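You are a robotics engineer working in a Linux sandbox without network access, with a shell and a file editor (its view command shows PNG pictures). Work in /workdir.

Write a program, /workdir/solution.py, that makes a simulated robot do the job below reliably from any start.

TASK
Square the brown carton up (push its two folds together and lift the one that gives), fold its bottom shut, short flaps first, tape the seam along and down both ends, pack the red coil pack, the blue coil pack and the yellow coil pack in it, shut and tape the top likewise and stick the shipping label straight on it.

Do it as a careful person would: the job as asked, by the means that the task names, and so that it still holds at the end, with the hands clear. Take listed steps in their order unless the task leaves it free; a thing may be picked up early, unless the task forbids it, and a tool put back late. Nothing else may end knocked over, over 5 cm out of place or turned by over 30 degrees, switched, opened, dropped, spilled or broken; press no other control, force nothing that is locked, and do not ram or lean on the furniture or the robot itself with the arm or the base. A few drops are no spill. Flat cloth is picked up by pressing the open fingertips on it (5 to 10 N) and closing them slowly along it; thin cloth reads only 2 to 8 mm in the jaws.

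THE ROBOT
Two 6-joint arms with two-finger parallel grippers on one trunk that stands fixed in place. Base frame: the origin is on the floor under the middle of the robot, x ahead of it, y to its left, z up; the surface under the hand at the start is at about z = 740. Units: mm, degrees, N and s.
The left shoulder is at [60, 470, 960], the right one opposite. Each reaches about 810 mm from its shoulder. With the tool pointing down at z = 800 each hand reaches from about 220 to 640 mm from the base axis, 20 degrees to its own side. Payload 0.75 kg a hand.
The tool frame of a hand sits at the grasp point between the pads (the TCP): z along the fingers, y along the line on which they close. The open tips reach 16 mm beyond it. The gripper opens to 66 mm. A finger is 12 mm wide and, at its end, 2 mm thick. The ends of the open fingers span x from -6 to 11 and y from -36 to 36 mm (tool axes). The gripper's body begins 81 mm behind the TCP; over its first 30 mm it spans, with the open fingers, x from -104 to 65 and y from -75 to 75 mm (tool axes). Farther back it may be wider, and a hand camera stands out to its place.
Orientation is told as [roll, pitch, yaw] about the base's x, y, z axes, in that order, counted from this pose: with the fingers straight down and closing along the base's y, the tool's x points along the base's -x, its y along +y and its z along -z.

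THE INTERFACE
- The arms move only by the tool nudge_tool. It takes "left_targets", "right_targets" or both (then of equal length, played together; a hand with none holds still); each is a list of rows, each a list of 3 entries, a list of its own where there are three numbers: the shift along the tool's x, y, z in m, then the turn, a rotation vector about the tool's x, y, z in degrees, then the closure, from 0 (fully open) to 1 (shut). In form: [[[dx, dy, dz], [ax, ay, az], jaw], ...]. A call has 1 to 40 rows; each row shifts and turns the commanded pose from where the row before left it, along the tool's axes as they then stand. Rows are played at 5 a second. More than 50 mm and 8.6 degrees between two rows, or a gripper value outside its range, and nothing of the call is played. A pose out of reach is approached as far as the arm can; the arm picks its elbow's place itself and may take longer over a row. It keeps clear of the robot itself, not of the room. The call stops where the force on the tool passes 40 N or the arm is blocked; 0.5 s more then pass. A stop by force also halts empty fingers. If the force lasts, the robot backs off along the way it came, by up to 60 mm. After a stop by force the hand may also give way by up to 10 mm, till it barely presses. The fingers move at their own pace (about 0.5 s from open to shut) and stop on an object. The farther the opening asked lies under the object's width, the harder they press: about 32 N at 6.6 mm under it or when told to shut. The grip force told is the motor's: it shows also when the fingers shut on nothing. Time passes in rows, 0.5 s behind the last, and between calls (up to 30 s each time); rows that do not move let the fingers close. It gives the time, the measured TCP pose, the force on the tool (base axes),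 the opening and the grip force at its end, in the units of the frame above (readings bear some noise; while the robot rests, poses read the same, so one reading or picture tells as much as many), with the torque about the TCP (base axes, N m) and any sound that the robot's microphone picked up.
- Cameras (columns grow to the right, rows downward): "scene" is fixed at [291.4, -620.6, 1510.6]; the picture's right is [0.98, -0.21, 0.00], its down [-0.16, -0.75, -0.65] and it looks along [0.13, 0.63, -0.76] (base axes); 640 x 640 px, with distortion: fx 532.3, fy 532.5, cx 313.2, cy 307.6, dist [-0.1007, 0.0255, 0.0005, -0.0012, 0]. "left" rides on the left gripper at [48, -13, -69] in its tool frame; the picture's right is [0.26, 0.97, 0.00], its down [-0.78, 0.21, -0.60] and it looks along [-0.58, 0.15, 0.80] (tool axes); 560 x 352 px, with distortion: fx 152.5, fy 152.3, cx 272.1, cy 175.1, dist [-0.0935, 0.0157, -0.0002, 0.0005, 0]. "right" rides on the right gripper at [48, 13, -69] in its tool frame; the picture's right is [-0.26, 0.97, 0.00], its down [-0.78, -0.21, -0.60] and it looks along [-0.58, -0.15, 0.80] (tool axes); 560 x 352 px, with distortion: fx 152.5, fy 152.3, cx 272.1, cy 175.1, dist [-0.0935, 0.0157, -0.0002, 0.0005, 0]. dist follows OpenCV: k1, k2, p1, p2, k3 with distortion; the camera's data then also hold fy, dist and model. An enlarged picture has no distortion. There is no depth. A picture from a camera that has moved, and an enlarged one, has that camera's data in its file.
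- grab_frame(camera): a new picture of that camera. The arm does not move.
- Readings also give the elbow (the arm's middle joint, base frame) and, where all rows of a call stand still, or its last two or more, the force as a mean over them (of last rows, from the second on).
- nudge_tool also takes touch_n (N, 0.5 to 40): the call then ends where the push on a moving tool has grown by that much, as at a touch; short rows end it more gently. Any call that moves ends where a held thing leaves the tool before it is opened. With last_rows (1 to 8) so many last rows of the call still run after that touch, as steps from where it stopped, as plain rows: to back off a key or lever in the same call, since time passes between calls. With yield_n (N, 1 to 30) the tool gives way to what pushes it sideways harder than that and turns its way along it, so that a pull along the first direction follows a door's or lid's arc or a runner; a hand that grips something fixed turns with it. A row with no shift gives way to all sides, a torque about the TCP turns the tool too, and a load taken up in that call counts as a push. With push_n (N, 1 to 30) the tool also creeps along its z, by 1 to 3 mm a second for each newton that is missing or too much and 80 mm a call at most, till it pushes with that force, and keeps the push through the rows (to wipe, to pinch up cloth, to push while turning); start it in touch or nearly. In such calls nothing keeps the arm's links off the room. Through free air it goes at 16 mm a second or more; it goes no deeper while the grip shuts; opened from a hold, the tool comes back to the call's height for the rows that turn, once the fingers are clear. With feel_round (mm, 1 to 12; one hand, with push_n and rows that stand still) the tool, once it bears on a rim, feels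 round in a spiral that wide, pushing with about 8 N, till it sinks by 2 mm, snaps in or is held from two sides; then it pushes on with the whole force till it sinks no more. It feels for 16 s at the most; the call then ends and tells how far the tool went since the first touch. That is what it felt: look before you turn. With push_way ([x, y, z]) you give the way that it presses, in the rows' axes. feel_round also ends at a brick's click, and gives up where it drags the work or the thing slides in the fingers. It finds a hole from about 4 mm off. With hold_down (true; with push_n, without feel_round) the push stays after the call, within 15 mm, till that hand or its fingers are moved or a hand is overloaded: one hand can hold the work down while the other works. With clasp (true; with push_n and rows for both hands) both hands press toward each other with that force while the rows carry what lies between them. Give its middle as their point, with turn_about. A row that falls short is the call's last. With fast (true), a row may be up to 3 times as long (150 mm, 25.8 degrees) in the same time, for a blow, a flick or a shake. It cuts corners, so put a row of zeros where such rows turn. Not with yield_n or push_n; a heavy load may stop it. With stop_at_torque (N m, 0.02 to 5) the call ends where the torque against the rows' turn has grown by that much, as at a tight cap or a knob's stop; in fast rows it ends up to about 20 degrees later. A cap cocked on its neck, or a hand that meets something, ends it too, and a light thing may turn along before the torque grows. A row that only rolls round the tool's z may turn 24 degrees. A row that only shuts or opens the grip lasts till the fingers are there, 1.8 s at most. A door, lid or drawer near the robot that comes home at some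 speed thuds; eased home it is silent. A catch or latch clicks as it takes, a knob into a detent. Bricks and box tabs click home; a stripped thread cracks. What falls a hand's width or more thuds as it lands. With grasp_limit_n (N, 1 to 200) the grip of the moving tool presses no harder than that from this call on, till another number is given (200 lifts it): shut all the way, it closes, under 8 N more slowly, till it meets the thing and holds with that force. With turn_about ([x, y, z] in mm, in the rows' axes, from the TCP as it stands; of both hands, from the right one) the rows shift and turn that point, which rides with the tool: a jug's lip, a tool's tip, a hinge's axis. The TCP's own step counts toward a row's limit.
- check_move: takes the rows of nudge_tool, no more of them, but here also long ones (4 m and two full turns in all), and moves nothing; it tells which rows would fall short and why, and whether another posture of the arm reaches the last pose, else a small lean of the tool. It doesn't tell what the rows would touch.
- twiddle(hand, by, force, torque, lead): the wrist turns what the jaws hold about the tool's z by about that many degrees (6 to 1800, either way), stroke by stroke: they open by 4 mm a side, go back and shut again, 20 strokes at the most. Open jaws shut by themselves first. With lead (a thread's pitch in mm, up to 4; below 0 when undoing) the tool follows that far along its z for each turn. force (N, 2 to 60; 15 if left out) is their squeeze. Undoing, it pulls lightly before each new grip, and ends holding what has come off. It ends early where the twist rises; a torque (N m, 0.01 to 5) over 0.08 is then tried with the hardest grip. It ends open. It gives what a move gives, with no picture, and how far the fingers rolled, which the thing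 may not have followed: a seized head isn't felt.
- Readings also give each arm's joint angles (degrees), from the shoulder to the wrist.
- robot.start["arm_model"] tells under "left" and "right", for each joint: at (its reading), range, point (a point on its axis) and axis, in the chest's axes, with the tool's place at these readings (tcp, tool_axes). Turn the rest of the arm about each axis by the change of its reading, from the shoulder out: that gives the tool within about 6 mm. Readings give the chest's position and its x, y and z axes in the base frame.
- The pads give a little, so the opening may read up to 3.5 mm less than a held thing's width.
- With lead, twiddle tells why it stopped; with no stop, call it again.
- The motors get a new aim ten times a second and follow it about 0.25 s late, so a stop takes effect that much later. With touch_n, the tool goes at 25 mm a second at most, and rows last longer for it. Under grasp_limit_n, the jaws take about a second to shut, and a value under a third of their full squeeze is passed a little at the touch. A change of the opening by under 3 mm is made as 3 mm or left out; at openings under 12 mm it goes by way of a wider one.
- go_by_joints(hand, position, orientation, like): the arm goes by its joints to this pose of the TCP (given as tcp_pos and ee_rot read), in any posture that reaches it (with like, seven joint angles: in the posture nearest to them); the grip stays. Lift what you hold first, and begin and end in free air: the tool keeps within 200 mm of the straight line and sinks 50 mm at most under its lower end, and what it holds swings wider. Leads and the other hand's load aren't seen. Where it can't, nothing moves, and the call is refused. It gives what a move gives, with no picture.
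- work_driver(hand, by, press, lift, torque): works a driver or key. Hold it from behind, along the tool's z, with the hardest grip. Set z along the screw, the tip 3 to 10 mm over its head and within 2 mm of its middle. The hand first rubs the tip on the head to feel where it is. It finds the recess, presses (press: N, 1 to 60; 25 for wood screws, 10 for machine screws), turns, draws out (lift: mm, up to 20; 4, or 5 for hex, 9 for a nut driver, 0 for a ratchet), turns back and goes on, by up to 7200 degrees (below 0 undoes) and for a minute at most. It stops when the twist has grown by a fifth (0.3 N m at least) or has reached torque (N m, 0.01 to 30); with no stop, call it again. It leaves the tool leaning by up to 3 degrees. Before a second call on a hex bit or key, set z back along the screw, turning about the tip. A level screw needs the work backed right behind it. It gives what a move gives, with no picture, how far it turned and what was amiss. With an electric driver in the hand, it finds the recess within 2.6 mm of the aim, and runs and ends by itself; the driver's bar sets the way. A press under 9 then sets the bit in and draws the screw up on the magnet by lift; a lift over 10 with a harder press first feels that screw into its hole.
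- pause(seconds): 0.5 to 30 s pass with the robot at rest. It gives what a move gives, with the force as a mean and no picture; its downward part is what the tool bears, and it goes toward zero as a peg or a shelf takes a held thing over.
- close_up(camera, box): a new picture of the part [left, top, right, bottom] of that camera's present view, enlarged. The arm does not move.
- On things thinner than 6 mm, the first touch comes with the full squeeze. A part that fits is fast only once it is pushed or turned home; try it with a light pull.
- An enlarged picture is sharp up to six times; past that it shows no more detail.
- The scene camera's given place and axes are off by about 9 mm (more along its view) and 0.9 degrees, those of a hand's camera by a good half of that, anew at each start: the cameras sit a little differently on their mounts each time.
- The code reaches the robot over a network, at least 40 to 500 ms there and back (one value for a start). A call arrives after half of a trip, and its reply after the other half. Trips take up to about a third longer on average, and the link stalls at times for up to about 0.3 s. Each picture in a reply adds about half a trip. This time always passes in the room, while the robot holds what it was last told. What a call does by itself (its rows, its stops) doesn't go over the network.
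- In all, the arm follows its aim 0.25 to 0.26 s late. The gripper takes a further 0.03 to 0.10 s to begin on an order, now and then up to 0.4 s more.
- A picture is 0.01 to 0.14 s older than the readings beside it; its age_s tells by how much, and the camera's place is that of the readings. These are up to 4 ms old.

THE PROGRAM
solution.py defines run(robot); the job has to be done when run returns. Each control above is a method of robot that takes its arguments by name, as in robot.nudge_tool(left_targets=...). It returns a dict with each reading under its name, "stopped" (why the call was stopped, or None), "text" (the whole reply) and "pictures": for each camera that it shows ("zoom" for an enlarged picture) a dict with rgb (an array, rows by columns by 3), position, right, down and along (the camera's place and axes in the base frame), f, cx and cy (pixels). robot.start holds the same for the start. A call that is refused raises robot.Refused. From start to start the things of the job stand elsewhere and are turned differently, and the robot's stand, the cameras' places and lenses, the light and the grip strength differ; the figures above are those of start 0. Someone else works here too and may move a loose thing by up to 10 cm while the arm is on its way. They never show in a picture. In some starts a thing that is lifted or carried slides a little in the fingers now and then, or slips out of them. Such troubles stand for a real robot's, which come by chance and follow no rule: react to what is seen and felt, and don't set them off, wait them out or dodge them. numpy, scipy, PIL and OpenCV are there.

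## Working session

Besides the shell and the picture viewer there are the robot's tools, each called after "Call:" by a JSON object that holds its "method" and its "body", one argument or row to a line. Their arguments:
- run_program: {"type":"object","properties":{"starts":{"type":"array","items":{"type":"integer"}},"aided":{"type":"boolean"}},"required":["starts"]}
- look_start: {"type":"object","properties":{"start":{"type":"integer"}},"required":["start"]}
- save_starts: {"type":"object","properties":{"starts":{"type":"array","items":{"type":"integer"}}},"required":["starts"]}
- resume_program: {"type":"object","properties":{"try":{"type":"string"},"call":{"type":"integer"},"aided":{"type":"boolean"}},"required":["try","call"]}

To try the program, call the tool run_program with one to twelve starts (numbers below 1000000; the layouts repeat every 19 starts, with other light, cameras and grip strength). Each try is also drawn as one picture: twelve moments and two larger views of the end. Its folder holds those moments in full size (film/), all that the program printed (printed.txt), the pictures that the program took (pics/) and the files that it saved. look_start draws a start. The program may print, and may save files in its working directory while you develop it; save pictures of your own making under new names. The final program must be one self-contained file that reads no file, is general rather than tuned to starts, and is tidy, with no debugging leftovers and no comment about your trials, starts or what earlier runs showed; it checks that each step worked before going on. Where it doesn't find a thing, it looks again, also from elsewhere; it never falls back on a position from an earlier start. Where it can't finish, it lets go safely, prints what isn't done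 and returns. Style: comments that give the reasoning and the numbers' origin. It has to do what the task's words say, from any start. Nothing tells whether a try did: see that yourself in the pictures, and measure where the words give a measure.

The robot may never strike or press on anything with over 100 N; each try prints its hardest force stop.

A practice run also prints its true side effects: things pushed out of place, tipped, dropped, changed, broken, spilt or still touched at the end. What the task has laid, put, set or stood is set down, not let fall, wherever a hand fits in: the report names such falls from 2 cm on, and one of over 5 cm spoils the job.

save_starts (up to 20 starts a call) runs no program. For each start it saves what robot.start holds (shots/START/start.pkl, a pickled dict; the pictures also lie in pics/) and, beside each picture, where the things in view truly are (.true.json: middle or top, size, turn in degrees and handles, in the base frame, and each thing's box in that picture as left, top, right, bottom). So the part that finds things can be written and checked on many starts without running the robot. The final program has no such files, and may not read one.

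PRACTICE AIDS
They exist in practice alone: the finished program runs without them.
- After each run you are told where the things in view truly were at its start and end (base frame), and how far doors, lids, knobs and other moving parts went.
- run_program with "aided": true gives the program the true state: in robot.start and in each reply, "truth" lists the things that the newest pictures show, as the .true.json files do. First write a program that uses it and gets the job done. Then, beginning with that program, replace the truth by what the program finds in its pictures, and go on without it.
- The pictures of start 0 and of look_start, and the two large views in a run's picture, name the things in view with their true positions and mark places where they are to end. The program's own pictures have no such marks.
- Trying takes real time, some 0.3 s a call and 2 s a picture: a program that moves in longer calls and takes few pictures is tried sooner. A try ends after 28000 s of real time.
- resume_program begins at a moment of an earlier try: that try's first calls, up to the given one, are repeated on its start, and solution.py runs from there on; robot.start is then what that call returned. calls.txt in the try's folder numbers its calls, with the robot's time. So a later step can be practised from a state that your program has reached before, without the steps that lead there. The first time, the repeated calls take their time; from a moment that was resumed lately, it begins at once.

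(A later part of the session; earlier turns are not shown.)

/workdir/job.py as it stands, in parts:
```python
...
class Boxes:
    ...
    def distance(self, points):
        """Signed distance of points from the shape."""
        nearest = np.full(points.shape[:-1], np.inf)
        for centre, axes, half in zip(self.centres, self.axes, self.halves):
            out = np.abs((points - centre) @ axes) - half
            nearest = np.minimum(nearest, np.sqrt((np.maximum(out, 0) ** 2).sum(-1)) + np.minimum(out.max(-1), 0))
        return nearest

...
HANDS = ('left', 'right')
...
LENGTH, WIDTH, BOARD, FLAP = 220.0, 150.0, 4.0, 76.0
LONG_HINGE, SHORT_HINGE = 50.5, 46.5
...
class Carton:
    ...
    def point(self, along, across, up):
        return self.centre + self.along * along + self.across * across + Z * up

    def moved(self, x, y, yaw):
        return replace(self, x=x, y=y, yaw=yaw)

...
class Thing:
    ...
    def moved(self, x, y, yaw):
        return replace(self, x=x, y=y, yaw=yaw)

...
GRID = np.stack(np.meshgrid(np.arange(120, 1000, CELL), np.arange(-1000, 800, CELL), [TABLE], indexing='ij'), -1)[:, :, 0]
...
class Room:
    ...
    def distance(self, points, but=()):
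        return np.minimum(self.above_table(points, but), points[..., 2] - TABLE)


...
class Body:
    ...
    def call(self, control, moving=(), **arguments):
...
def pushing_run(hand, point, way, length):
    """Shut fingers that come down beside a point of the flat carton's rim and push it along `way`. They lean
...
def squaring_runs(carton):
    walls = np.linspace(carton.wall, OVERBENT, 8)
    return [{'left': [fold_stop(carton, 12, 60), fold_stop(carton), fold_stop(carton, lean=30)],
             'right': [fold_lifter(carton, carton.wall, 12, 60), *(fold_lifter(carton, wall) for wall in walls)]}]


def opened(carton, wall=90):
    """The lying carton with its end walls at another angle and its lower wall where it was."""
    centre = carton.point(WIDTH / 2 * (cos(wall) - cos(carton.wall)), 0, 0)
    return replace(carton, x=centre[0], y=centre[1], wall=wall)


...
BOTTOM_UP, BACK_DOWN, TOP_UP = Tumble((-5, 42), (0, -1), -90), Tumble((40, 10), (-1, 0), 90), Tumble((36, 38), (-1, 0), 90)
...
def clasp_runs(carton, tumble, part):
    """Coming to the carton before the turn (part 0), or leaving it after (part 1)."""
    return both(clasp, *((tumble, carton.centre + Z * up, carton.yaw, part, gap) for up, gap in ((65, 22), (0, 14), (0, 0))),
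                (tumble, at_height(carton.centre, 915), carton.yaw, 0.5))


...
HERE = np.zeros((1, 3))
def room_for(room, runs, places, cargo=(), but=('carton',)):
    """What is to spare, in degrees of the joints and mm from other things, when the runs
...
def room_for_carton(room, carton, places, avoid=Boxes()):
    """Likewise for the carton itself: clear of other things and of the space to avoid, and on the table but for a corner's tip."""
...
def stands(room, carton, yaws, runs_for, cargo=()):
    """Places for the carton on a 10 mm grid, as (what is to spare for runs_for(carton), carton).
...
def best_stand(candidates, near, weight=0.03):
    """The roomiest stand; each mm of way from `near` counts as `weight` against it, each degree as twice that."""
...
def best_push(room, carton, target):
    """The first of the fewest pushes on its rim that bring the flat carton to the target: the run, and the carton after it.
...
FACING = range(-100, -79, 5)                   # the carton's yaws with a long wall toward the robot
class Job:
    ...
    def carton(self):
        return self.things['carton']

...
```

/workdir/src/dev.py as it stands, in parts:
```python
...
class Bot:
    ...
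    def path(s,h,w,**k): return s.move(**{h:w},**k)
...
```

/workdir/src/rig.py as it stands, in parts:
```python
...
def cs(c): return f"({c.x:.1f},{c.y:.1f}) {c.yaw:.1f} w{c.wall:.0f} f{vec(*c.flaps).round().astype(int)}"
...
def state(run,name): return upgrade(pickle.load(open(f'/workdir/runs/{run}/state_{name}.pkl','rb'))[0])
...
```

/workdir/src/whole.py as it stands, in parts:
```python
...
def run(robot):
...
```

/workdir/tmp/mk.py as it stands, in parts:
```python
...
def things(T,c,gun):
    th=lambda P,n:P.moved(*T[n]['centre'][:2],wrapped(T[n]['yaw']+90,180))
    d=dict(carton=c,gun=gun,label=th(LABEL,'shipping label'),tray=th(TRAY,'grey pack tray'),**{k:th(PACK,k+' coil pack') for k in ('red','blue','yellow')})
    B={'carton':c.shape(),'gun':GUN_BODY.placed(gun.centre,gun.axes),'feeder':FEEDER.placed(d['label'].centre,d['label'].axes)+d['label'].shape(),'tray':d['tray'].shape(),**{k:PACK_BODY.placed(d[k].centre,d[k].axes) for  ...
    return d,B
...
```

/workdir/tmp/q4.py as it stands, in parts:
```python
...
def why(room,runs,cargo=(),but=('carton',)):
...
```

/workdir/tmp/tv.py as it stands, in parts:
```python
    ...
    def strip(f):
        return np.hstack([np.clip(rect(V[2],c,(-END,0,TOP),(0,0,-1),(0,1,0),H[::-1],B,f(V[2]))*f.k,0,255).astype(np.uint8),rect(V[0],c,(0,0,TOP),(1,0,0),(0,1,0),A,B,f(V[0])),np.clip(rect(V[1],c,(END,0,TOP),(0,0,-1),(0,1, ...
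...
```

```bash
cd /workdir && sed -n '88,126p' runs/111_start3006/calls.txt | cut -c1-200; ls runs/111_start3006/film; cat film.sh; cat tmp/pics.py; grep -n "PLATFORM" parts/*.py | head; sed -n 1,149p parts/30_shapes.py
```

```text
88 201.7 s grab_frame
89 205.6 s nudge_tool
90 211.1 s nudge_tool
91 211.2 s grab_frame
92 211.5 s grab_frame
93 211.7 s grab_frame
94 213.8 s nudge_tool
95 215.2 s nudge_tool
96 217.1 s nudge_tool
97 218.7 s nudge_tool
98 220.1 s nudge_tool
99 222.0 s nudge_tool
100 223.6 s nudge_tool
101 224.5 s go_by_joints
102 228.9 s nudge_tool
103 229.8 s go_by_joints
104 236.7 s nudge_tool
105 238.4 s nudge_tool
106 238.5 s grab_frame
107 242.7 s nudge_tool
108 242.8 s grab_frame
109 246.8 s nudge_tool
110 246.9 s grab_frame
111 251.0 s nudge_tool
112 255.3 s nudge_tool
113 261.1 s nudge_tool
114 269.0 s nudge_tool
115 269.1 s grab_frame
116 269.4 s grab_frame
117 269.5 s grab_frame
118 271.6 s nudge_tool
119 272.6 s nudge_tool
120 273.6 s nudge_tool
121 274.7 s nudge_tool
122 275.7 s nudge_tool
123 276.7 s nudge_tool
124 280.4 s nudge_tool
125 281.9 s nudge_tool
126 283.7 s nudge_tool
00_0s.png
01_32s.png
02_56s.png
03_105s.png
04_122s.png
05_155s.png
06_187s.png
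07_224s.png
08_270s.png
09_377s.png
10_449s.png
11_529s.png
#!/bin/bash
# film.sh first last [x0 y0 x1 y1]: cropped film frames of the last run -> tmp/z.png
python3 - "$@" <<'P'
import sys,glob
from PIL import Image,ImageDraw
d=sorted(glob.glob('/workdir/runs/*'))[-1]; a=[int(v) for v in sys.argv[1:]]; fs=sorted(glob.glob(d+'/film/*.png'))[a[0]:a[1]+1]; box=a[2:] or [200,70,460,330]
w=400; h=w*(box[3]-box[1])//(box[2]-box[0]); n=min(3,len(fs)); o=Image.new('RGB',(w*n,h*((len(fs)+2)//3)))
for i,f in enumerate(fs):
    im=Image.open(f).convert('RGB').crop(box).resize((w,h),Image.LANCZOS); ImageDraw.Draw(im).text((2,2),f.split('/')[-1],fill='red'); o.paste(im,(w*(i%3),h*(i//3)))
o.save('/workdir/tmp/z.png')
P
"""pics.py RUN name[:x0,y0,x1,y1] ... -> tmp/z.png"""
import sys,glob
from PIL import Image,ImageDraw
d=sorted(glob.glob(f'/workdir/runs/{sys.argv[1]}*'))[0]; ims=[]
for a in sys.argv[2:]:
    n,*b=a.split(':'); f=(glob.glob(f'{d}/pics/{n}*.png')+glob.glob(f'{d}/film/{n}*.png'))[0]; im=Image.open(f).convert('RGB')
    if b: im=im.crop([int(v) for v in b[0].split(',')])
    im=im.resize((im.width*352//im.height,352),Image.LANCZOS); ImageDraw.Draw(im).text((2,2),n,fill='red'); ims.append(im)
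rows=[[]]
for im in ims:
    if sum(i.width for i in rows[-1])+im.width>1250: rows.append([])
    rows[-1].append(im)
o=Image.new('RGB',(max(sum(i.width for i in r) for r in rows),352*len(rows)))
for y,r in enumerate(rows):
    x=0
    for im in r: o.paste(im,(x,352*y)); x+=im.width
o.save('/workdir/tmp/z.png')
parts/30_shapes.py:137:PLATFORM = block(-110, 0, 417, (600, 1600, 832))
parts/50_room.py:27:        self.fixed = PLATFORM + block(*scene_camera, (160, 160, 160))
parts/70_poses.py:286:            spare = np.minimum(spare, PLATFORM.distance(places + Z * TABLE) - math.hypot(END, WIDTH / 2 + BOARD))
# -------------------------------------------------------------------------------- the things

# The carton's measures: hinge to hinge 220 x 150, board 4 thick and outside the hinges. The long
# flaps hinge 50.5 from the middle, the short ones a board's thickness nearer; all are 76 long.
LENGTH, WIDTH, BOARD, FLAP = 220.0, 150.0, 4.0, 76.0
LONG_HINGE, SHORT_HINGE = 50.5, 46.5
END = LENGTH / 2 + BOARD                       # from the middle to an end wall's outer face
TOP = LONG_HINGE + BOARD / 2                   # ... and to the outer face of shut flaps
# Heights of the middle: lying on a long wall, standing on open flaps, standing on shut ones.
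LYING, ON_FLAPS, UPRIGHT = TABLE + WIDTH / 2 + BOARD, TABLE + LONG_HINGE + FLAP, TABLE + TOP
SPREAD, SHUT = (0, 0, 0, 0), (90, 90, 90, 90)


@dataclass
class Carton:
    """The carton: `along` points from its left end to its right one, `across` away from the robot.

    `flaps` are the angles, inward from their walls' planes, of the left, right, near and far flap on
    top; `other_flaps` those underneath. A lying carton is the standing one tipped toward the robot.
    `wall` is the angle between the lower long wall and the end walls: 2 when flat, 90 when square.
    """
    x: float
    y: float
    yaw: float
    lying: bool = True
    wall: float = 90
    flaps: tuple = SPREAD
    other_flaps: tuple = SPREAD

    @property
    def centre(self):
        if self.lying:
            return vec(self.x, self.y, TABLE + BOARD + WIDTH / 2 * sin(self.wall))
        return vec(self.x, self.y, UPRIGHT if self.other_flaps == SHUT else ON_FLAPS)

    @property
    def along(self):
        return heading(self.yaw)

    @property
    def across(self):
        return heading(self.yaw + 90)

    def point(self, along, across, up):
        return self.centre + self.along * along + self.across * across + Z * up

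    def moved(self, x, y, yaw):
        return replace(self, x=x, y=y, yaw=yaw)

    def bulk(self):
        return self.shape()

    def shape(self):
        slant = heading(self.wall)
        walls = ((-X * LENGTH / 2, slant, leftward(slant), WIDTH, SHORT_HINGE),
                 (X * LENGTH / 2, slant, -leftward(slant), WIDTH, SHORT_HINGE),
                 (-slant * WIDTH / 2, X, -Y, LENGTH, LONG_HINGE),
                 (slant * WIDTH / 2, X, Y, LENGTH, LONG_HINGE))
        boxes = []
        for (inner, run, out, length, hinge), upper, lower in zip(walls, self.flaps, self.other_flaps):
            middle = inner + out * BOARD / 2
            boxes.append((middle, columns(run, out, Z), (length + BOARD * sin(self.wall), BOARD, 2 * hinge)))
            for end, angle in ((Z, upper), (-Z, lower)):
                way, face = end * cos(angle) - out * sin(angle), out * cos(angle) + end * sin(angle)
                boxes.append((middle + end * hinge + way * FLAP / 2, columns(run, face, way), (length - 4, BOARD, FLAP)))
        return Boxes(boxes).placed(self.centre, about(2, self.yaw) @ about(0, 90 * self.lying))


def block(x, y, z, size):
    return Boxes([(vec(x, y, z), np.eye(3), size)])


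def disc(x, y, z, radius, thickness):
    """Eight boxes turned about z make a 16-sided disc."""
    size = (2 * radius * 0.99, 2 * radius * 0.197, thickness)
    return Boxes((vec(x, y, z), about(2, 22.5 * i), size) for i in range(8))


@dataclass
class Thing:
    """A rigid thing on the table: `form` is the part that it is known by, `body` all that must not
    be hit, and `z` the height of its own origin."""
    form: Boxes
    body: Boxes
    z: float
    x: float = 0
    y: float = 0
    yaw: float = 0

    @property
    def centre(self):
        return vec(self.x, self.y, self.z)

    @property
    def axes(self):
        return about(2, self.yaw)

    def moved(self, x, y, yaw):
        return replace(self, x=x, y=y, yaw=yaw)

    def shape(self):
        return self.form.placed(self.centre, self.axes)

    def bulk(self):
        return self.body.placed(self.centre, self.axes)


# The tape gun in its own axes: x from the handle to the nose, y toward the blade, z along the roll's axis.
GUN_HANDLE = block(-86.5, -17, 0, (128, 19, 31))
GUN_HUB = disc(36.5, 9.5, 25.5, 37.7, 2)
GUN_ROLL = disc(36.5, 9.5, 1, 55, 50)
ROLLER, ROLLER_RADIUS = vec(137.6, -46, 0), 14
GUN_WEIGHT, GUN_BALANCE = 4.5, vec(25, 5, 0)
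GUN = Thing(GUN_HANDLE + GUN_HUB,
            GUN_HANDLE + GUN_ROLL + block(115, -30, 0, (75, 62, 56)) + block(20, -15, -27, (130, 70, 4)), TABLE + 29)

# The gun is taken 76 mm behind its middle. Its weight swings it down between the pads; it is let swing
# to 72 degrees, where it lies nearly in line with the hand and the jaws bear the roller's push best.
GUN_HOLD, GUN_SWING = vec(-76, -18, -4), 72
GUN_NOSE = vec(226, 0, -25)                    # the nose's lower edge, from the hold


def gun_in_hand(swing, along=0, twist=0):
    """The gun's pose in tool axes. It swings and twists about the fingertips."""
    R = columns(vec(cos(swing), 0, sin(swing)), -Y, vec(sin(swing), 0, -cos(swing))) @ about(2, twist)
    return Pose(vec(2, 0, 12) - R @ (GUN_HOLD + X * along), R)


# Packs, tray and label have their x along a pack's or the label's length. The label overhangs its feeder by 30.
COLOURS = ('red', 'blue', 'yellow')
PACK_SIZE, STICKER_SIZE, PACK_WEIGHT = (104, 54, 44), (88, 46, 0.6), 1.5
PACK = Thing(block(0, 0, 22, STICKER_SIZE), block(0, 0, 0, PACK_SIZE), TABLE + 26)
TRAY = Thing(*[block(0, 0, 0, (150, 270, 14))] * 2, TABLE + 7)
LABEL_LENGTH, LABEL_WIDTH = 114, 76
LABEL_SHEET = block(0, 0, 0, (LABEL_LENGTH, LABEL_WIDTH, 0.6))
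LABEL = Thing(LABEL_SHEET, LABEL_SHEET + block(32, 0, -38, (122, 120, 74)), TABLE + 75)
PLATFORM = block(-110, 0, 417, (600, 1600, 832))

# The fingertips take a pack's long sides 30 mm beyond its middle and 7 above it, and the hand leans back by
# 28 degrees: in the carton, the bracket then passes the far flap and the camera the near one.
PACK_HOLD = vec(30, 7, 28)


def pack_in_hand(along, up, lean, aside=0, twist=0):
    """A pack's pose in tool axes."""
    R = leaning(X, lean).T @ about(2, twist)
    return Pose(FINGERTIP - R @ vec(along, aside, up), R)
```

View /workdir/runs/111_start3006/film.png

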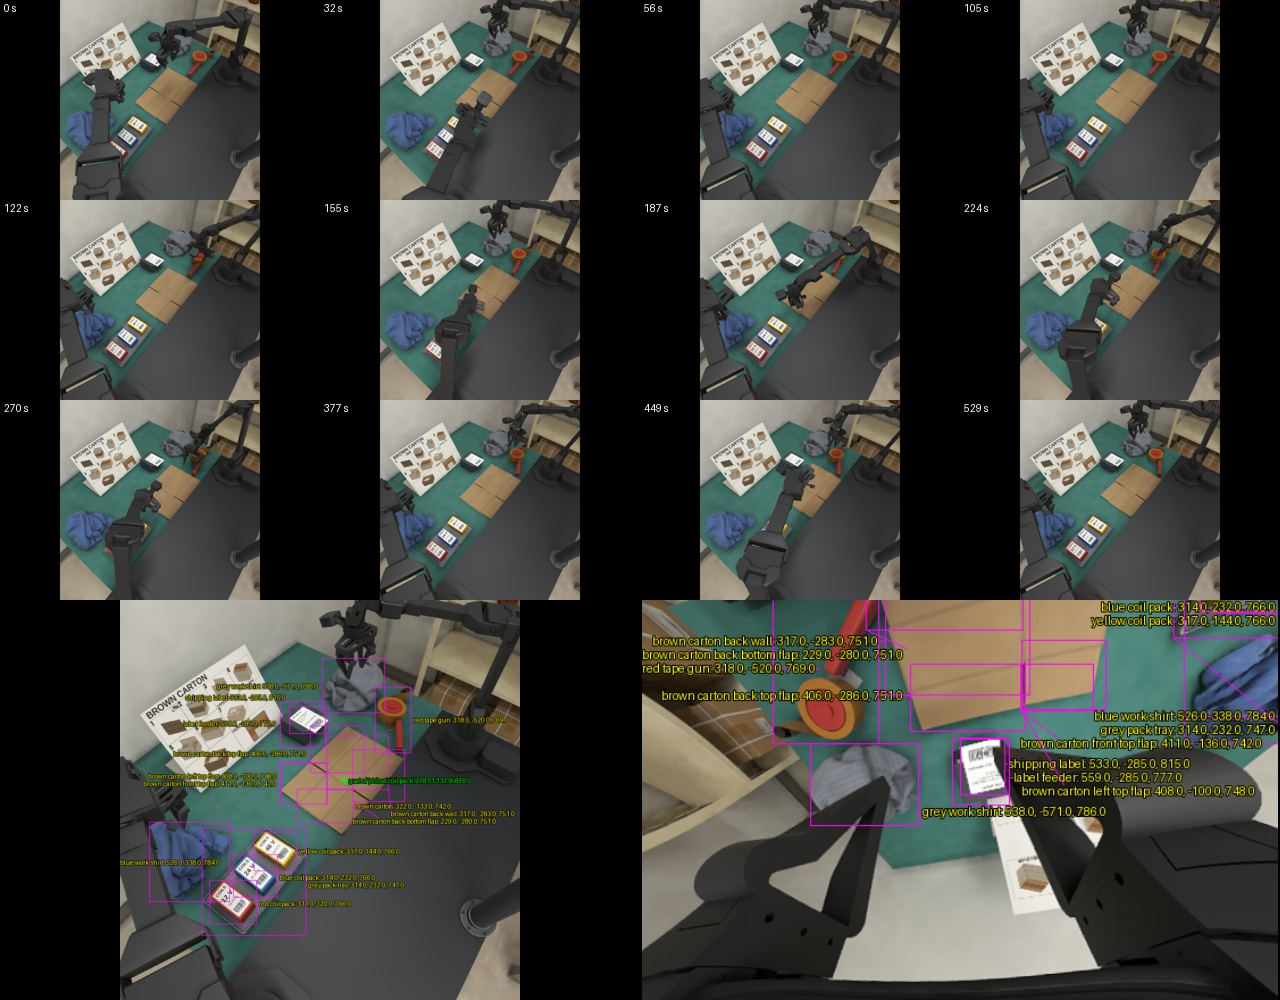

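```bash
cd /workdir && cat tmp/q4.py; cat > tmp/r1.py <<'E'
import sys; sys.path.insert(0,'/workdir/src')
from rig import *
from q4 import why
J=state('111_start3006','s2'); room=J.room
print(cs(J.carton), {k:(round(t.x),round(t.y),round(t.yaw)) for k,t in J.things.items()})
for c in (J.carton, J.carton.moved(320,-186.7,-90.2)):
    why(room,squaring_runs(c)); print()
def runs(carton): return [*squaring_runs(carton), clasp_runs(opened(carton), BOTTOM_UP, 0)]
S=stands(room,J.carton,FACING,runs)
t=best_stand(S,J.carton); print(cs(t),max(s for s,_ in S)); why(room,runs(t))
# table outline
T=room.from_table<0; xs=GRID[...,0][T]; ys=GRID[...,1][T]; print(xs.min(),xs.max(),ys.min(),ys.max())
img=np.zeros((*T.shape,3),np.uint8); img[T]=(0,120,0); img[room.from_clutter<0]=(200,0,0)
for n,s in room.things.items():
    d=np.min([s.distance(GRID+Z*h) for h in (2,20,40,60)],0); img[d<3]=(255,255,0)
cv2.imwrite('tmp/z.png',cv2.resize(img[::-1,::-1,::-1],None,fx=5,fy=5,interpolation=0))
E
python3 tmp/r1.py
```

```text
import sys; sys.path.insert(0,'/workdir/src')
from rig import *
cargo=[('right', gun_cargo(gun_in_hand(GUN_SWING)))]
def why(room,runs,cargo=(),but=('carton',)):
    out=[]
    for run in runs:
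        for hand,poses in run.items():
            q,r=room_along(hand,*stacked(poses)); b=r.argmax(); m=np.minimum(q[b]-JOINT_RANGE[0],JOINT_RANGE[1]-q[b]); out.append((r[b],f'{hand[0]}joint p{room_in_joints(q[b]).argmin()} q{np.unravel_index(m.argmin(),m.shape)[1]} w{np.abs(q[b][:,4]).min():.0f}'))
            balls=np.vstack([hand_balls(hand,poses[-1].opening or 20),*(b for h,b in cargo if h==hand)]); pts=np.array([p.p+balls[:,:3]@p.R.T for p in poses])
            for n,s in {**room.things,'fixed':room.fixed}.items():
                if n not in but: d=s.distance(pts)-balls[:,3]+5; i,j=np.unravel_index(d.argmin(),d.shape); out.append((d.min(),f'{hand[0]} {n} p{i} b{j}'))
    return [f'{v:.0f} {t}' for v,t in sorted(out)[:3]]
if __name__=='__main__':
  for r in sys.argv[1:]:
    J=state(r,'s14'); c=J.carton; c2=state(r,'s15').carton; c2=c.moved(c2.x,c2.y,c2.yaw); L=J.things['label']
    S=stands(J.room,c,range(-70,-9,5),taping_runs,cargo); s,b=max(S,key=lambda e:e[0])
    print(r[9:],f'label {L.x:.0f},{L.y:.0f},{L.yaw:.0f} from {c.x:.0f},{c.y:.0f} to {c2.x:.0f},{c2.y:.0f},{c2.yaw:.0f}',why(J.room,taping_runs(c2),cargo),f'| best {s:.0f} {b.x},{b.y},{b.yaw}',why(J.room,taping_runs(b),cargo))
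(320.0,-149.8) -89.9 w2 f[0 0 0 0] {'carton': (320, -150, -90), 'gun': (312, -525, -79), 'label': (535, -285, 0), 'red': (308, 322, 4), 'blue': (311, 234, 2), 'yellow': (315, 146, 4), 'tray': (314, 235, 2)}


(360.0,-190.0) -90.0 w2 f[0 0 0 0] 12.782986373221643
160.0 950.0 -720.0 470.0
```

```bash
cd /workdir && cat > tmp/r1.py <<'E'
import sys; sys.path.insert(0,'/workdir/src')
from rig import *
from q4 import why
J=state('111_start3006','s2'); room=J.room
def runs(carton): return [*squaring_runs(carton), clasp_runs(opened(carton), BOTTOM_UP, 0)]
for c in (J.carton, J.carton.moved(320,-186.7,-90.2), J.carton.moved(360,-190,-90)):
    print(cs(c), why(room,runs(c)), room_for(room,runs(c),HERE), room_for_carton(room,c,HERE))
c=J.carton.moved(320,-186.7,-90.2); t=J.carton.moved(360,-190,-90)
print(best_push(room,c,t)[1])
rim = [(c.point(at, side * (LONG_HINGE + FLAP), 0), -side * c.across) for side in (-1, 1) for at in (-150, -80, 0, 80, 150)]
for p,w in rim: print(p.round(),w.round(),[why(room,[pushing_run(h,p,w,40)])[0] for h in HANDS])
E
python3 tmp/r1.py; python3 tmp/pics.py 111_start3006 08_ 03_
```

```text
(320.0,-149.8) -89.9 w2 f[0 0 0 0] ['-1 l yellow p2 b3', '-1 r gun p1 b17', '18 ljoint p1 q1 w23'] [-1.] [7.1]
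(320.0,-186.7) -90.2 w2 f[0 0 0 0] ['-6 r gun p1 b17', '14 l yellow p2 b3', '20 rjoint p3 q4 w82'] [-6.2] [6.9]
(360.0,-190.0) -90.0 w2 f[0 0 0 0] ['19 rjoint p3 q4 w82', '20 l yellow p2 b3', '20 r gun p1 b3'] [18.6] [12.8]
Carton(x=320, y=-186.7, yaw=-90.2, lying=True, wall=2, flaps=(0, 0, 0, 0), other_flaps=(0, 0, 0, 0))
[194. -36. 747.] [ 1. -0.  0.] ['-43 l fixed p1 b8', '-41 r fixed p1 b17']
[ 194. -106.  747.] [ 1. -0.  0.] ['-45 l fixed p1 b8', '-40 r fixed p1 b17']
[ 194. -186.  747.] [ 1. -0.  0.] ['-54 l fixed p1 b3', '-41 r fixed p1 b17']
[ 193. -266.  747.] [ 1. -0.  0.] ['-56 l fixed p1 b3', '-40 r fixed p1 b17']
[ 193. -336.  747.] [ 1. -0.  0.] ['-55 l fixed p1 b3', '-40 r fixed p1 b17']
[447. -37. 747.] [-1.  0. -0.] ['14 ljoint p1 q1 w23', '21 rjoint p1 q1 w28']
[ 447. -107.  747.] [-1.  0. -0.] ['6 ljoint p1 q1 w19', '26 rjoint p1 q1 w32']
[ 446. -187.  747.] [-1.  0. -0.] ['-30 ljoint p0 q1 w46', '20 r label p1 b9']
[ 446. -267.  747.] [-1.  0. -0.] ['-30 ljoint p0 q1 w46', '-5 r label p1 b9']
[ 446. -337.  747.] [-1.  0. -0.] ['-30 ljoint p0 q1 w46', '-3 r label p1 b18']
```

View /workdir/runs/111_start3006/film/08_270s.png

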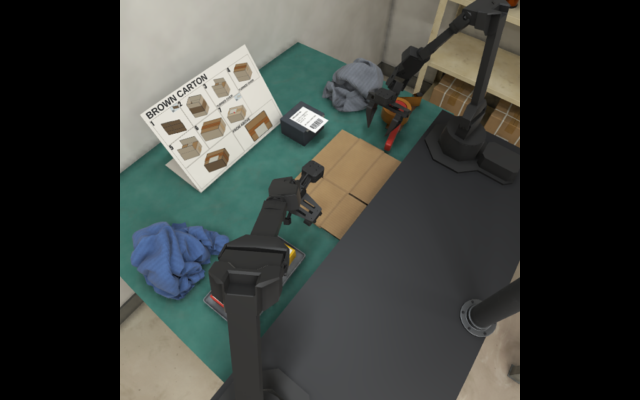

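```bash
cd /workdir && grep -l "has been moved\|missed" runs/*/log.txt | wc -l; for f in $(ls runs/1[01]*/log.txt runs/09*/log.txt); do python3 - $f <<'E'
import sys,re
last={}
for l in open(sys.argv[1]):
    m=re.match(r'\[(\d+)\] find (\w+) .*?(\d+) \((-?\d+),(-?\d+),(-?\d+)\)',l)
    if m:
        n,k,span,x,y,a=m.groups(); k=l.split()[2]+l.split()[3]; x,y,a=int(x),int(y),int(a)
        if k in last and 'coil' in k and 12<((x-last[k][0])**2+(y-last[k][1])**2)**.5<140: print(sys.argv[1][5:-8],n,k,last[k],'->',(x,y,a),span)
        last[k]=(x,y,a)
    if 'has been moved' in l: print(sys.argv[1][5:-8],l[:70].strip())
E
done; ls -d runs/1[01]* runs/09* | wc -l; grep -c . runs/111_start3011/log.txt; sed -n 1,30p runs/111_start3011/log.txt | cut -c1-200; sed -n '/checkpoint s11/,/checkpoint s12/p' runs/111_start3002/log.txt | cut -c1-220; cat runs/111_start3002/printed.txt
```

```text
5
093_start1 494 yellowcoil (366, 145, -4) -> (316, 40, 2) 200
099_start0 470 yellowcoil (322, 160, -12) -> (352, 149, -25) 130
099_start0 488 yellowcoil (363, 147, -23) -> (269, 44, 16) 200
099_start102 457 redcoil (390, 283, 2) -> (412, 280, 2) 130
099_start102 479 redcoil (420, 280, 1) -> (481, 256, -7) 130
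099_start3 485 yellowcoil (352, 117, -11) -> (306, 18, -28) 200
099_start310 463 yellowcoil (436, 129, -1) -> (358, 17, 3) 200
105_start1009 487 bluecoil (412, 176, -17) -> (431, 171, -17) 8
105_start1009 507 bluecoil (431, 171, -17) -> (418, 179, -17) 200
105_start1009 568 yellowcoil (386, 93, -14) -> (307, 15, -14) 200
105_start1012 420 redcoil (321, -1, -1) -> (340, -13, -26) 200
105_start1012 [423] TROUBLE pack the red pack: the red has been moved ['pack2161', '
105_start1019 365 redcoil (328, 18, 15) -> (377, 30, 12) 130
105_start1020 491 yellowcoil (345, 153, -2) -> (288, 37, 16) 200
105_start1021 550 yellowcoil (452, 29, -4) -> (363, -62, -30) 130
105_start1023 471 yellowcoil (247, 46, 17) -> (275, 56, 16) 8
106_start1020 489 yellowcoil (345, 153, -2) -> (289, 38, 14) 130
107_start1020 493 yellowcoil (345, 153, -2) -> (295, 41, 13) 130
110_start2014 493 yellowcoil (323, 159, -12) -> (290, 39, 16) 130
110_start2014 535 yellowcoil (293, 40, 15) -> (320, 45, 15) 130
110_start2015 477 yellowcoil (365, 147, -4) -> (312, 39, 0) 130
110_start2016 507 yellowcoil (388, 94, -14) -> (318, -12, -15) 130
110_start2018 595 yellowcoil (317, 143, 4) -> (282, 39, 0) 130
110_start2020 461 yellowcoil (436, 127, 0) -> (366, 28, -1) 130
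110_start2028 539 yellowcoil (456, 21, -2) -> (350, -62, -44) 130
110_start2029 487 yellowcoil (349, 152, 2) -> (288, 37, 16) 130
111_start3002 468 yellowcoil (323, 159, -12) -> (289, 49, 14) 130
111_start3005 526 yellowcoil (354, 116, -11) -> (303, 17, -29) 130
111_start3007 [362] TROUBLE pack the red pack: the red has been moved ['pack2218', '
111_start3007 377 redcoil (318, -4, -2) -> (405, -20, -2) 130
111_start3011 [667] TROUBLE pack the red pack: the red has been moved ['pack2218', '
111_start3011 685 redcoil (289, 37, 15) -> (260, -10, 16) 130
111_start3011 779 yellowcoil (352, 157, 6) -> (291, 35, 14) 130
111_start3015 520 yellowcoil (352, 154, -2) -> (291, 47, 0) 130
111_start3019 488 yellowcoil (350, 151, 2) -> (289, 28, 1) 130
63
116
## checkpoint s1 call 37 t None
[40] find red tape gun 130 (357,-542,-99) [-2.6  1.4 -0.1]
[48] find red tape gun 60 (356,-542,-98) [-2.9 -0.2 -0.5]
[52] find red tape gun 130 (313,-544,-89) [-2.3  0.3 -0.7]
## checkpoint s2 call 52 t None
[69] seen (375.2,-196.1) -100.0 w2 f[0 0 0 0] 1.00 d [ 8. -7.] true [ 376.7 -196.3  746. ] -99.5 lb0 Fb0 rb0 bb0 lt0 rt0 bt0 Ft0 lw2
[87] seen (369.8,-181.9) -96.8 w2 f[0 0 0 0] 0.97 d [-8. -1.] true [ 370.6 -181.3  746. ] -96.3 rb0 lb0 bb0 Fb0 lt0 rt0 Ft0 bt0 lw2
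[104] seen (367.3,-175.8) -95.3 w2 f[0 0 0 0] 0.98 d [-4. -2.] true [ 368.6 -175.8  746. ] -94.7 rb0 lb0 bb0 Fb0 lt0 rt0 Ft0 bt0 lw2
[121] seen (368.8,-181.9) -93.9 w2 f[0 0 0 0] 1.00 d [2. 2.] true [ 369.6 -181.8  746. ] -93.2 lb0 rb0 Fb0 bb0 lt0 Ft0 rt0 lw2
[139] seen (367.8,-180.2) -93.6 w2 f[0 0 0 0] 1.00 d [-1. -3.] true [ 369.1 -179.8  746. ] -92.9 lb0 rb0 bb0 Fb0 rt0 bt0 lt0 Ft0 lw2
[157] seen (367.3,-179.1) -93.3 w2 f[0 0 0 0] 0.97 d [-1. -3.] true [ 368.6 -178.8  746. ] -92.7 lb0 rb0 bb0 Fb0 rt0 lt0 bt0 Ft0 lw2
[174] seen (367.6,-179.3) -93.1 w2 f[0 0 0 0] 1.00 d [1. 4.] true [ 368.6 -179.8  746. ] -92.7 lb0 rb0 bb0 Fb0 lt0 Ft0 rt0 lw2
[191] seen (367.6,-179.7) -92.9 w2 f[0 0 0 0] 1.00 d [0. 3.] true [ 368.1 -179.8  746. ] -92.4 lb0 rb0 bb0 Fb0 lt0 Ft0 rt0 lw2
[203] TROUBLE square the carton up: the fingers slipped off the fold ['square1882']
[203] recover
[219] seen (367.2,-191.5) -93.0 w2 f[0 0 0 0] 0.99 d [ -0. -12.] true ? rb0 bb0 lb0 Fb0 lt0 bt0 Ft0 lw2
[238] seen (362.9,-192.6) -92.0 w2 f[0 0 0 0] 1.00 d [ 3. -1.] true [ 364.1 -192.8  746. ] -91.4 lb0 rb0 Fb0 bb0 rt0 bt0 lt0 lw2
[255] seen (357.7,-184.0) -90.2 w2 f[0 0 0 0] 1.00 d [-6. -1.] true [ 358.6 -184.4  746. ] -89.5 lb0 rb0 bb0 Fb0 rt0 bt0 lt0 lw2
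[272] seen (351.5,-174.3) -88.1 w2 f[0 0 0 0] 1.00 d [-6. -1.] true [ 352.6 -174.4  746. ] -87.5 lb0 rb0 bb0 Fb0 rt0 bt0 lt0 lw2
[289] seen (352.6,-190.2) -87.8 w2 f[0 0 0 0] 1.00 d [0. 6.] true [ 353.6 -190.4  746. ] -87.5 lb0 rb0 Fb0 bb0 rt0 bt0 lt0 lw2
[306] seen (350.6,-186.8) -87.5 w2 f[0 0 0 0] 1.00 d [-2. -3.] true [ 351.6 -186.9  746. ] -86.9 lb0 rb0 bb0 Fb0 rt0 bt0 lt0 lw2
[323] seen (349.7,-185.3) -87.3 w2 f[0 0 0 0] 1.00 d [-1. -4.] true [ 350.6 -185.9  746. ] -86.9 lb0 rb0 bb0 Fb0 rt0 bt0 lt0 lw2
[340] seen (350.1,-189.4) -87.3 w2 f[0 0 0 0] 1.00 d [-0.  6.] true [ 351.1 -189.9  746. ] -86.7 lb0 rb0 Fb0 bb0 rt0 bt0 lt0 lw2
[357] seen (348.9,-188.2) -86.8 w2 f[0 0 0 0] 1.00 d [-1. -4.] true [ 350.1 -188.4  746. ] -86.1 lb0 rb0 bb0 Fb0 rt0 bt0 lt0 lw2
[370] force [32. 23.] ['attempt2326', 'square1880']
[378] force [ 8. 35.] ['attempt2326', 'square1880']
[387] seen (347.5,-131.6) -86.8 w84 f[0 0 0 0] 0.99 d [  3. -18.] true [ 347.9 -132.4  818.5] -86.2 bb0 lb0 rb0 Fb0 bt0 lt0 rt0 lw84
## checkpoint s3 call 387 t None
[405] seen (371.2,-100.4) -89.5 w87 f[ 1 -2  1  1] 0.99 d [ 1. -0.] true [ 371.3 -100.8  866. ] -89.0 lb0 rb0 bb0 Fb0 lt0 rt0 lw87
## checkpoint s4 call 405 t None
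## checkpoint s11 call 446 t None
~ pack  15
[449] find yellow coil pack 130 (323,162,-11) [-0.8  3.5  1.3]
[454] find yellow coil pack 8 (323,159,-12) [-1.1  0.6  0.2]
[458] hold yellow [32.  6. 26.]
[460] hold yellow [31.  6. 26.]
[468] find yellow coil pack 130 (289,49,14) [-2.6 -2.9 -0.4]
[473] find yellow coil pack 8 (291,51,15) [-0.1 -1.3 -0.3]
[477] hold yellow [35.  8. 27.]
[483] hold yellow [35.  8. 27.]
[485] TROUBLE pack the yellow pack: a pack has not gone down ['pack2223', 'set_pack_down2195']
[485] recover
  route right [ 48.  28.  94. -10.  29.  60.] {'carton': (9, 3), 'all': (9, 3)} 40
  route right [22.  2. 88.  0. 90. 22.] {} 40
[488] recover
[500] seen (407.8,-129.3) -90.5 w90 f[2 2 3 1] 0.98 d [0. 1.] true [ 407.2 -130.1  792. ] -90.6 rb90 lb90 rt0 lt1 bt1 Ft0 lw90
[503] hold yellow [35.  8. 27.]
[527] seen (420.7,-181.4) -98.8 w90 f[3 0 1 3] 0.95 d [13. -2.] true [ 420.1 -181.7  792. ] -98.9 lb90 rb90 bb90 lt1 rt0 bt1 Ft0 lw90
~ pack 421,-181,-99 -4
[530] find yellow coil pack 130 (294,46,4) [ 1.  -5.2  3.5]
[537] find yellow coil pack 8 (292,49,1) [-0.4 -1.8  0.3]
[541] hold yellow [31.  6. 27.]
[547] hold yellow [32.  6. 28.]
[557] seen (421.1,-181.8) -98.9 w90 f[1 0 0 2] 0.93 d [ 0. -0.] true [ 420.1 -181.7  792. ] -98.9 lb90 rb90 lt-1 rt0 bt1 Ft0 lw90
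## checkpoint s12 call 557 t None
pack the yellow pack: a pack has not gone down
pack the yellow pack: no clear way for the right arm
```

```bash
cd /workdir && for l in 1913 1800 2085; do sed -n ${l}p job.py | cut -c1-160; done; grep -B3 -A6 "TROUBLE" runs/111_start3020/log.txt runs/111_start3012/log.txt runs/111_start3005/log.txt runs/111_start3008/log.txt -h | cut -c1-250 | grep -v "TROUBLE\|tape \["
```

```text
        body.move(both(clasp, (tumble, end - Z * 2, after.yaw, 1)), step=3, settle=1)
        body.go('right', gun_pick(gun), step=8, settle=1)
        body.go('right', gun_pick(gun), step=5, settle=2)
[333] seen (332.6,-144.5) -84.8 w90 f[90 90 87 88] 0.98 d [0. 2.] true [ 332.  -144.8  866. ] -84.9 rb90 lb90 Fb90 bb90 lt0 rt0 Ft1 lw90
~ <lam 333,-145,-85 22
[346] !! ['right hand out of reach, approached as far as the arm can: row 2 (row 2: joint 6 at its end (1 is at the shoulder); short by 5.0 mm and 0.0 degrees)']
[346] recover
[361] seen (335.2,-131.1) -88.3 w107 f[79 91  2 21] 0.28 d [ 3. 13.] true [ 306.1 -101.5  819. ] -96.0 bb90 lb90 rb90 Fb90 bt1 rt0 lt0 lw90
[361] seen (307.0,-99.7) -96.3 w91 f[90 90 90 90] 0.92 d [  7. -10.] true [ 306.1 -101.5  819. ] -96.0 bb90 lb90 rb90 Fb90 bt1 rt0 lt0 lw90
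## checkpoint s8 call 363 t 804.1
[383] seen (412.8,-80.7) -90.9 w90 f[3 0 3 2] 0.92 d [ 3. -1.] true [412.4 -82.1 792. ] -90.6 lb90 rb90 lt0 rt0 bt1 Ft1 lw90
## checkpoint s9 call 383 t None
--
~ labe 312,-17,-90 21
[678] find red tape gun 130 (338,-565,-41) [-3.9  1.2  0.5]
[684] !! ["right hand out of reach, approached as far as the arm can: row 3 (row 3: the arm would meet the robot's body; short by 6.0 mm and 0.0 degrees)"]
[684] recover
[697] seen (312.1,-16.8) -90.5 w91 f[90 90 89 84] 0.88 d [ 0. -0.] true [310.9 -18.1 792. ] -89.7 rt90 lt90 bt90 Ft90 lw90
[702] find shipping label 130 (552,-261,-20) [-1.2 -0.9 -0.1]
~ labe  16
[705] find red tape gun 130 (338,-565,-41) [-3.3  1.5  0.3]
[713] find red tape gun 60 (337,-566,-41) [-4.   0.2 -0.3]
--
[689] heard [' snap']
[697] !! ['stopped in row 7 (right hand): the force on the tool passed its limit at 40 N (the readings are from after the stop); the commanded pose is now the measured one']
[697] recover
[712] seen (405.0,-169.3) -38.7 w90 f[90 90 84 91] 0.92 d [-1.  2.] true [ 407.1 -171.1  792. ] -38.3 lt90 rt90 bt90 Ft90 lw90
## checkpoint s15 call 716 t None
[719] find shipping label 130 (589,-365,-10) [-0.6  0.4  0.1]
[739] seen (395.0,-139.9) -80.3 w91 f[90 89 87 92] 0.96 d [-0. -1.] true [ 395.5 -140.6  792. ] -79.6 rt90 lt90 bt90 Ft90 lw90
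~ labe 395,-140,-80 22
--
[347] force [35. 20.] ['attempt2326', 'stand_upright2163']
[348] force [36. 15.] ['attempt2326', 'stand_upright2163']
[349] !! ['stopped in row 5 (left hand): the force on the tool passed its limit at 40 N (the readings are from after the stop); the commanded pose is now the measured one']
[349] recover
[366] seen (379.3,-228.3) -83.2 w65 f[90 90 90 90] 0.61 d [ -2. -51.] true [ 412.8 -284.3  792. ] -82.5 rb90 bb90 Fb90 rt1 bt1 Ft0 lt0 lw90
[366] seen (413.0,-284.9) -83.0 w90 f[2 2 1 2] 0.97 d [-7.  5.] true [ 412.8 -284.3  792. ] -82.5 rb90 bb90 Fb90 rt1 bt1 Ft0 lt0 lw90
## checkpoint s9 call 368 t 873.5
~ pack  6
[371] find red coil pack 130 (443,301,-1) [ 1.2  1.5 -0.4]
```

```bash
cd /workdir && cat > tmp/pc.py <<'E'
"""pc.py RUNDIR call[:box].. : pictures by call number (nearest earlier)"""
import sys,subprocess,os
sys.path.insert(0,'/workdir/tmp')
calls=[l.split() for l in open(f'/workdir/runs/{sys.argv[1]}/calls.txt') if l[0].isdigit()]
frames=[int(c[0]) for c in calls if c[-1]=='grab_frame']
pics=sorted(f for f in os.listdir(f'/workdir/runs/{sys.argv[1]}/pics') if f.endswith('.png') and not f.startswith('000'))
args=[]
for a in sys.argv[2:]:
    n,*b=a.split(':'); i=max(i for i,f in enumerate(frames) if f<=int(n)); args.append(':'.join([pics[i][:-4],*b])); print(frames[i],pics[i])
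subprocess.run(['python3','/workdir/tmp/pics.py',sys.argv[1],*args])
E
python3 tmp/pc.py 111_start3002 445 483 496 553
```

```text
444 490_right.png
483 529_right.png
496 542_left.png
553 600_right.png
```

View /workdir/tmp/z.png

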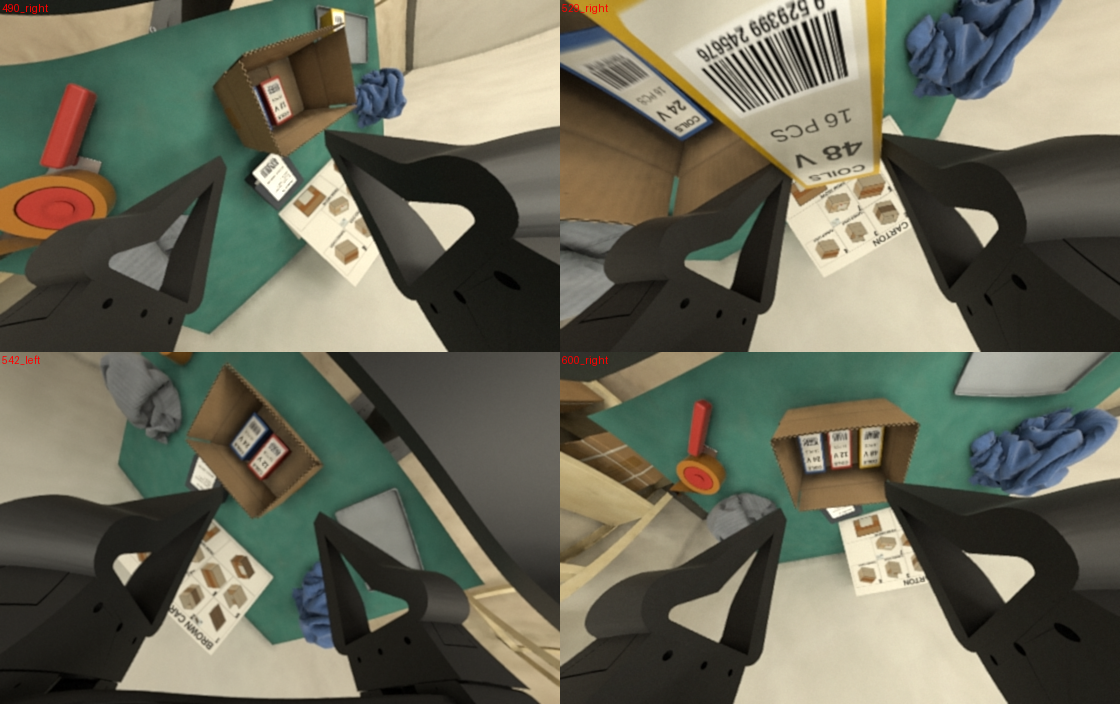

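```bash
cd /workdir && ls runs/111_start3002/pics | sed -n 1,14p | tr '\n' ' '; ls runs/111_start3002/pics/*.png | wc -l; grep -c grab_frame runs/111_start3002/calls.txt; grep -n "def picmap" -A8 tmp/packset.py; sed -n '/checkpoint s9/,/checkpoint s11/p' runs/111_start3002/log.txt | cut -c1-120
```

```text
000_left.json 000_left.png 000_right.json 000_right.png 000_scene.json 000_scene.png 006_left.json 006_left.png 009_left.json 009_left.png 012_left.json 012_left.png 016_left.json 016_left.png 246
243
4:def picmap(d):
5-    calls=[int(l.split()[0]) for l in open(d+'/calls.txt') if l.split()[3:4] in(['grab_frame'],['close_up'])]
6-    pics=sorted((p for p in glob.glob(d+'/pics/*.png') if not os.path.basename(p).startswith('000')),key=lambda p:int(os.path.basename(p).split('_')[0]))
7-    assert len(calls)==len(pics),(d,len(calls),len(pics)); return dict(zip(calls,pics))
8-if __name__=='__main__':
9-    out=[]
10-    for d in sorted(glob.glob('/workdir/runs/09[39]*')+glob.glob('/workdir/runs/10[5-9]*')+glob.glob('/workdir/runs/1[1-9]*')):
11-        if not os.path.exists(d+'/state_s9.pkl') or not os.path.exists(d+'/state_s1.pkl'): continue
12-        try: M=picmap(d)
## checkpoint s9 call 348 t None
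~ pack  15
[351] find red coil pack 130 (370,329,-13) [ 3.8  0.4 -0.8]
[358] find red coil pack 8 (365,330,-12) [-1.3  0.8 -0.3]
[362] hold red [30.  8. 26.]
[364] hold red [30.  8. 25.]
[374] find red coil pack 130 (289,47,15) [-3.8 -2.8 -0.2]
[379] find red coil pack 8 (292,49,15) [-0.9 -0.9 -0.3]
[383] hold red [34.  7. 27.]
[389] hold red [34.  7. 27.]
[399] seen (407.3,-130.4) -91.0 w90 f[2 0 2 2] 0.93 d [ 0. -0.] true [ 406.7 -130.1  792. ] -90.9 lb90 rb90 lt0 rt0 Ft0 
## checkpoint s10 call 399 t None
~ pack  15
[402] find blue coil pack 130 (344,248,-14) [-0.5  3.6  1.1]
[407] find blue coil pack 8 (344,245,-15) [-1.4  0.5  0.1]
[411] hold blue [29.  6. 26.]
[413] hold blue [29.  7. 26.]
[421] find blue coil pack 130 (288,49,15) [-3.1 -3.1  0.2]
[426] find blue coil pack 8 (291,51,15) [-0.5 -1.2 -0.1]
[430] hold blue [33.  7. 27.]
[436] hold blue [33.  7. 27.]
[446] seen (407.5,-130.3) -91.0 w90 f[2 0 2 2] 0.95 d [0. 0.] true [ 406.7 -130.1  792. ] -90.9 lb90 rb90 lt0 rt0 Ft0 bt
## checkpoint s11 call 446 t None
```

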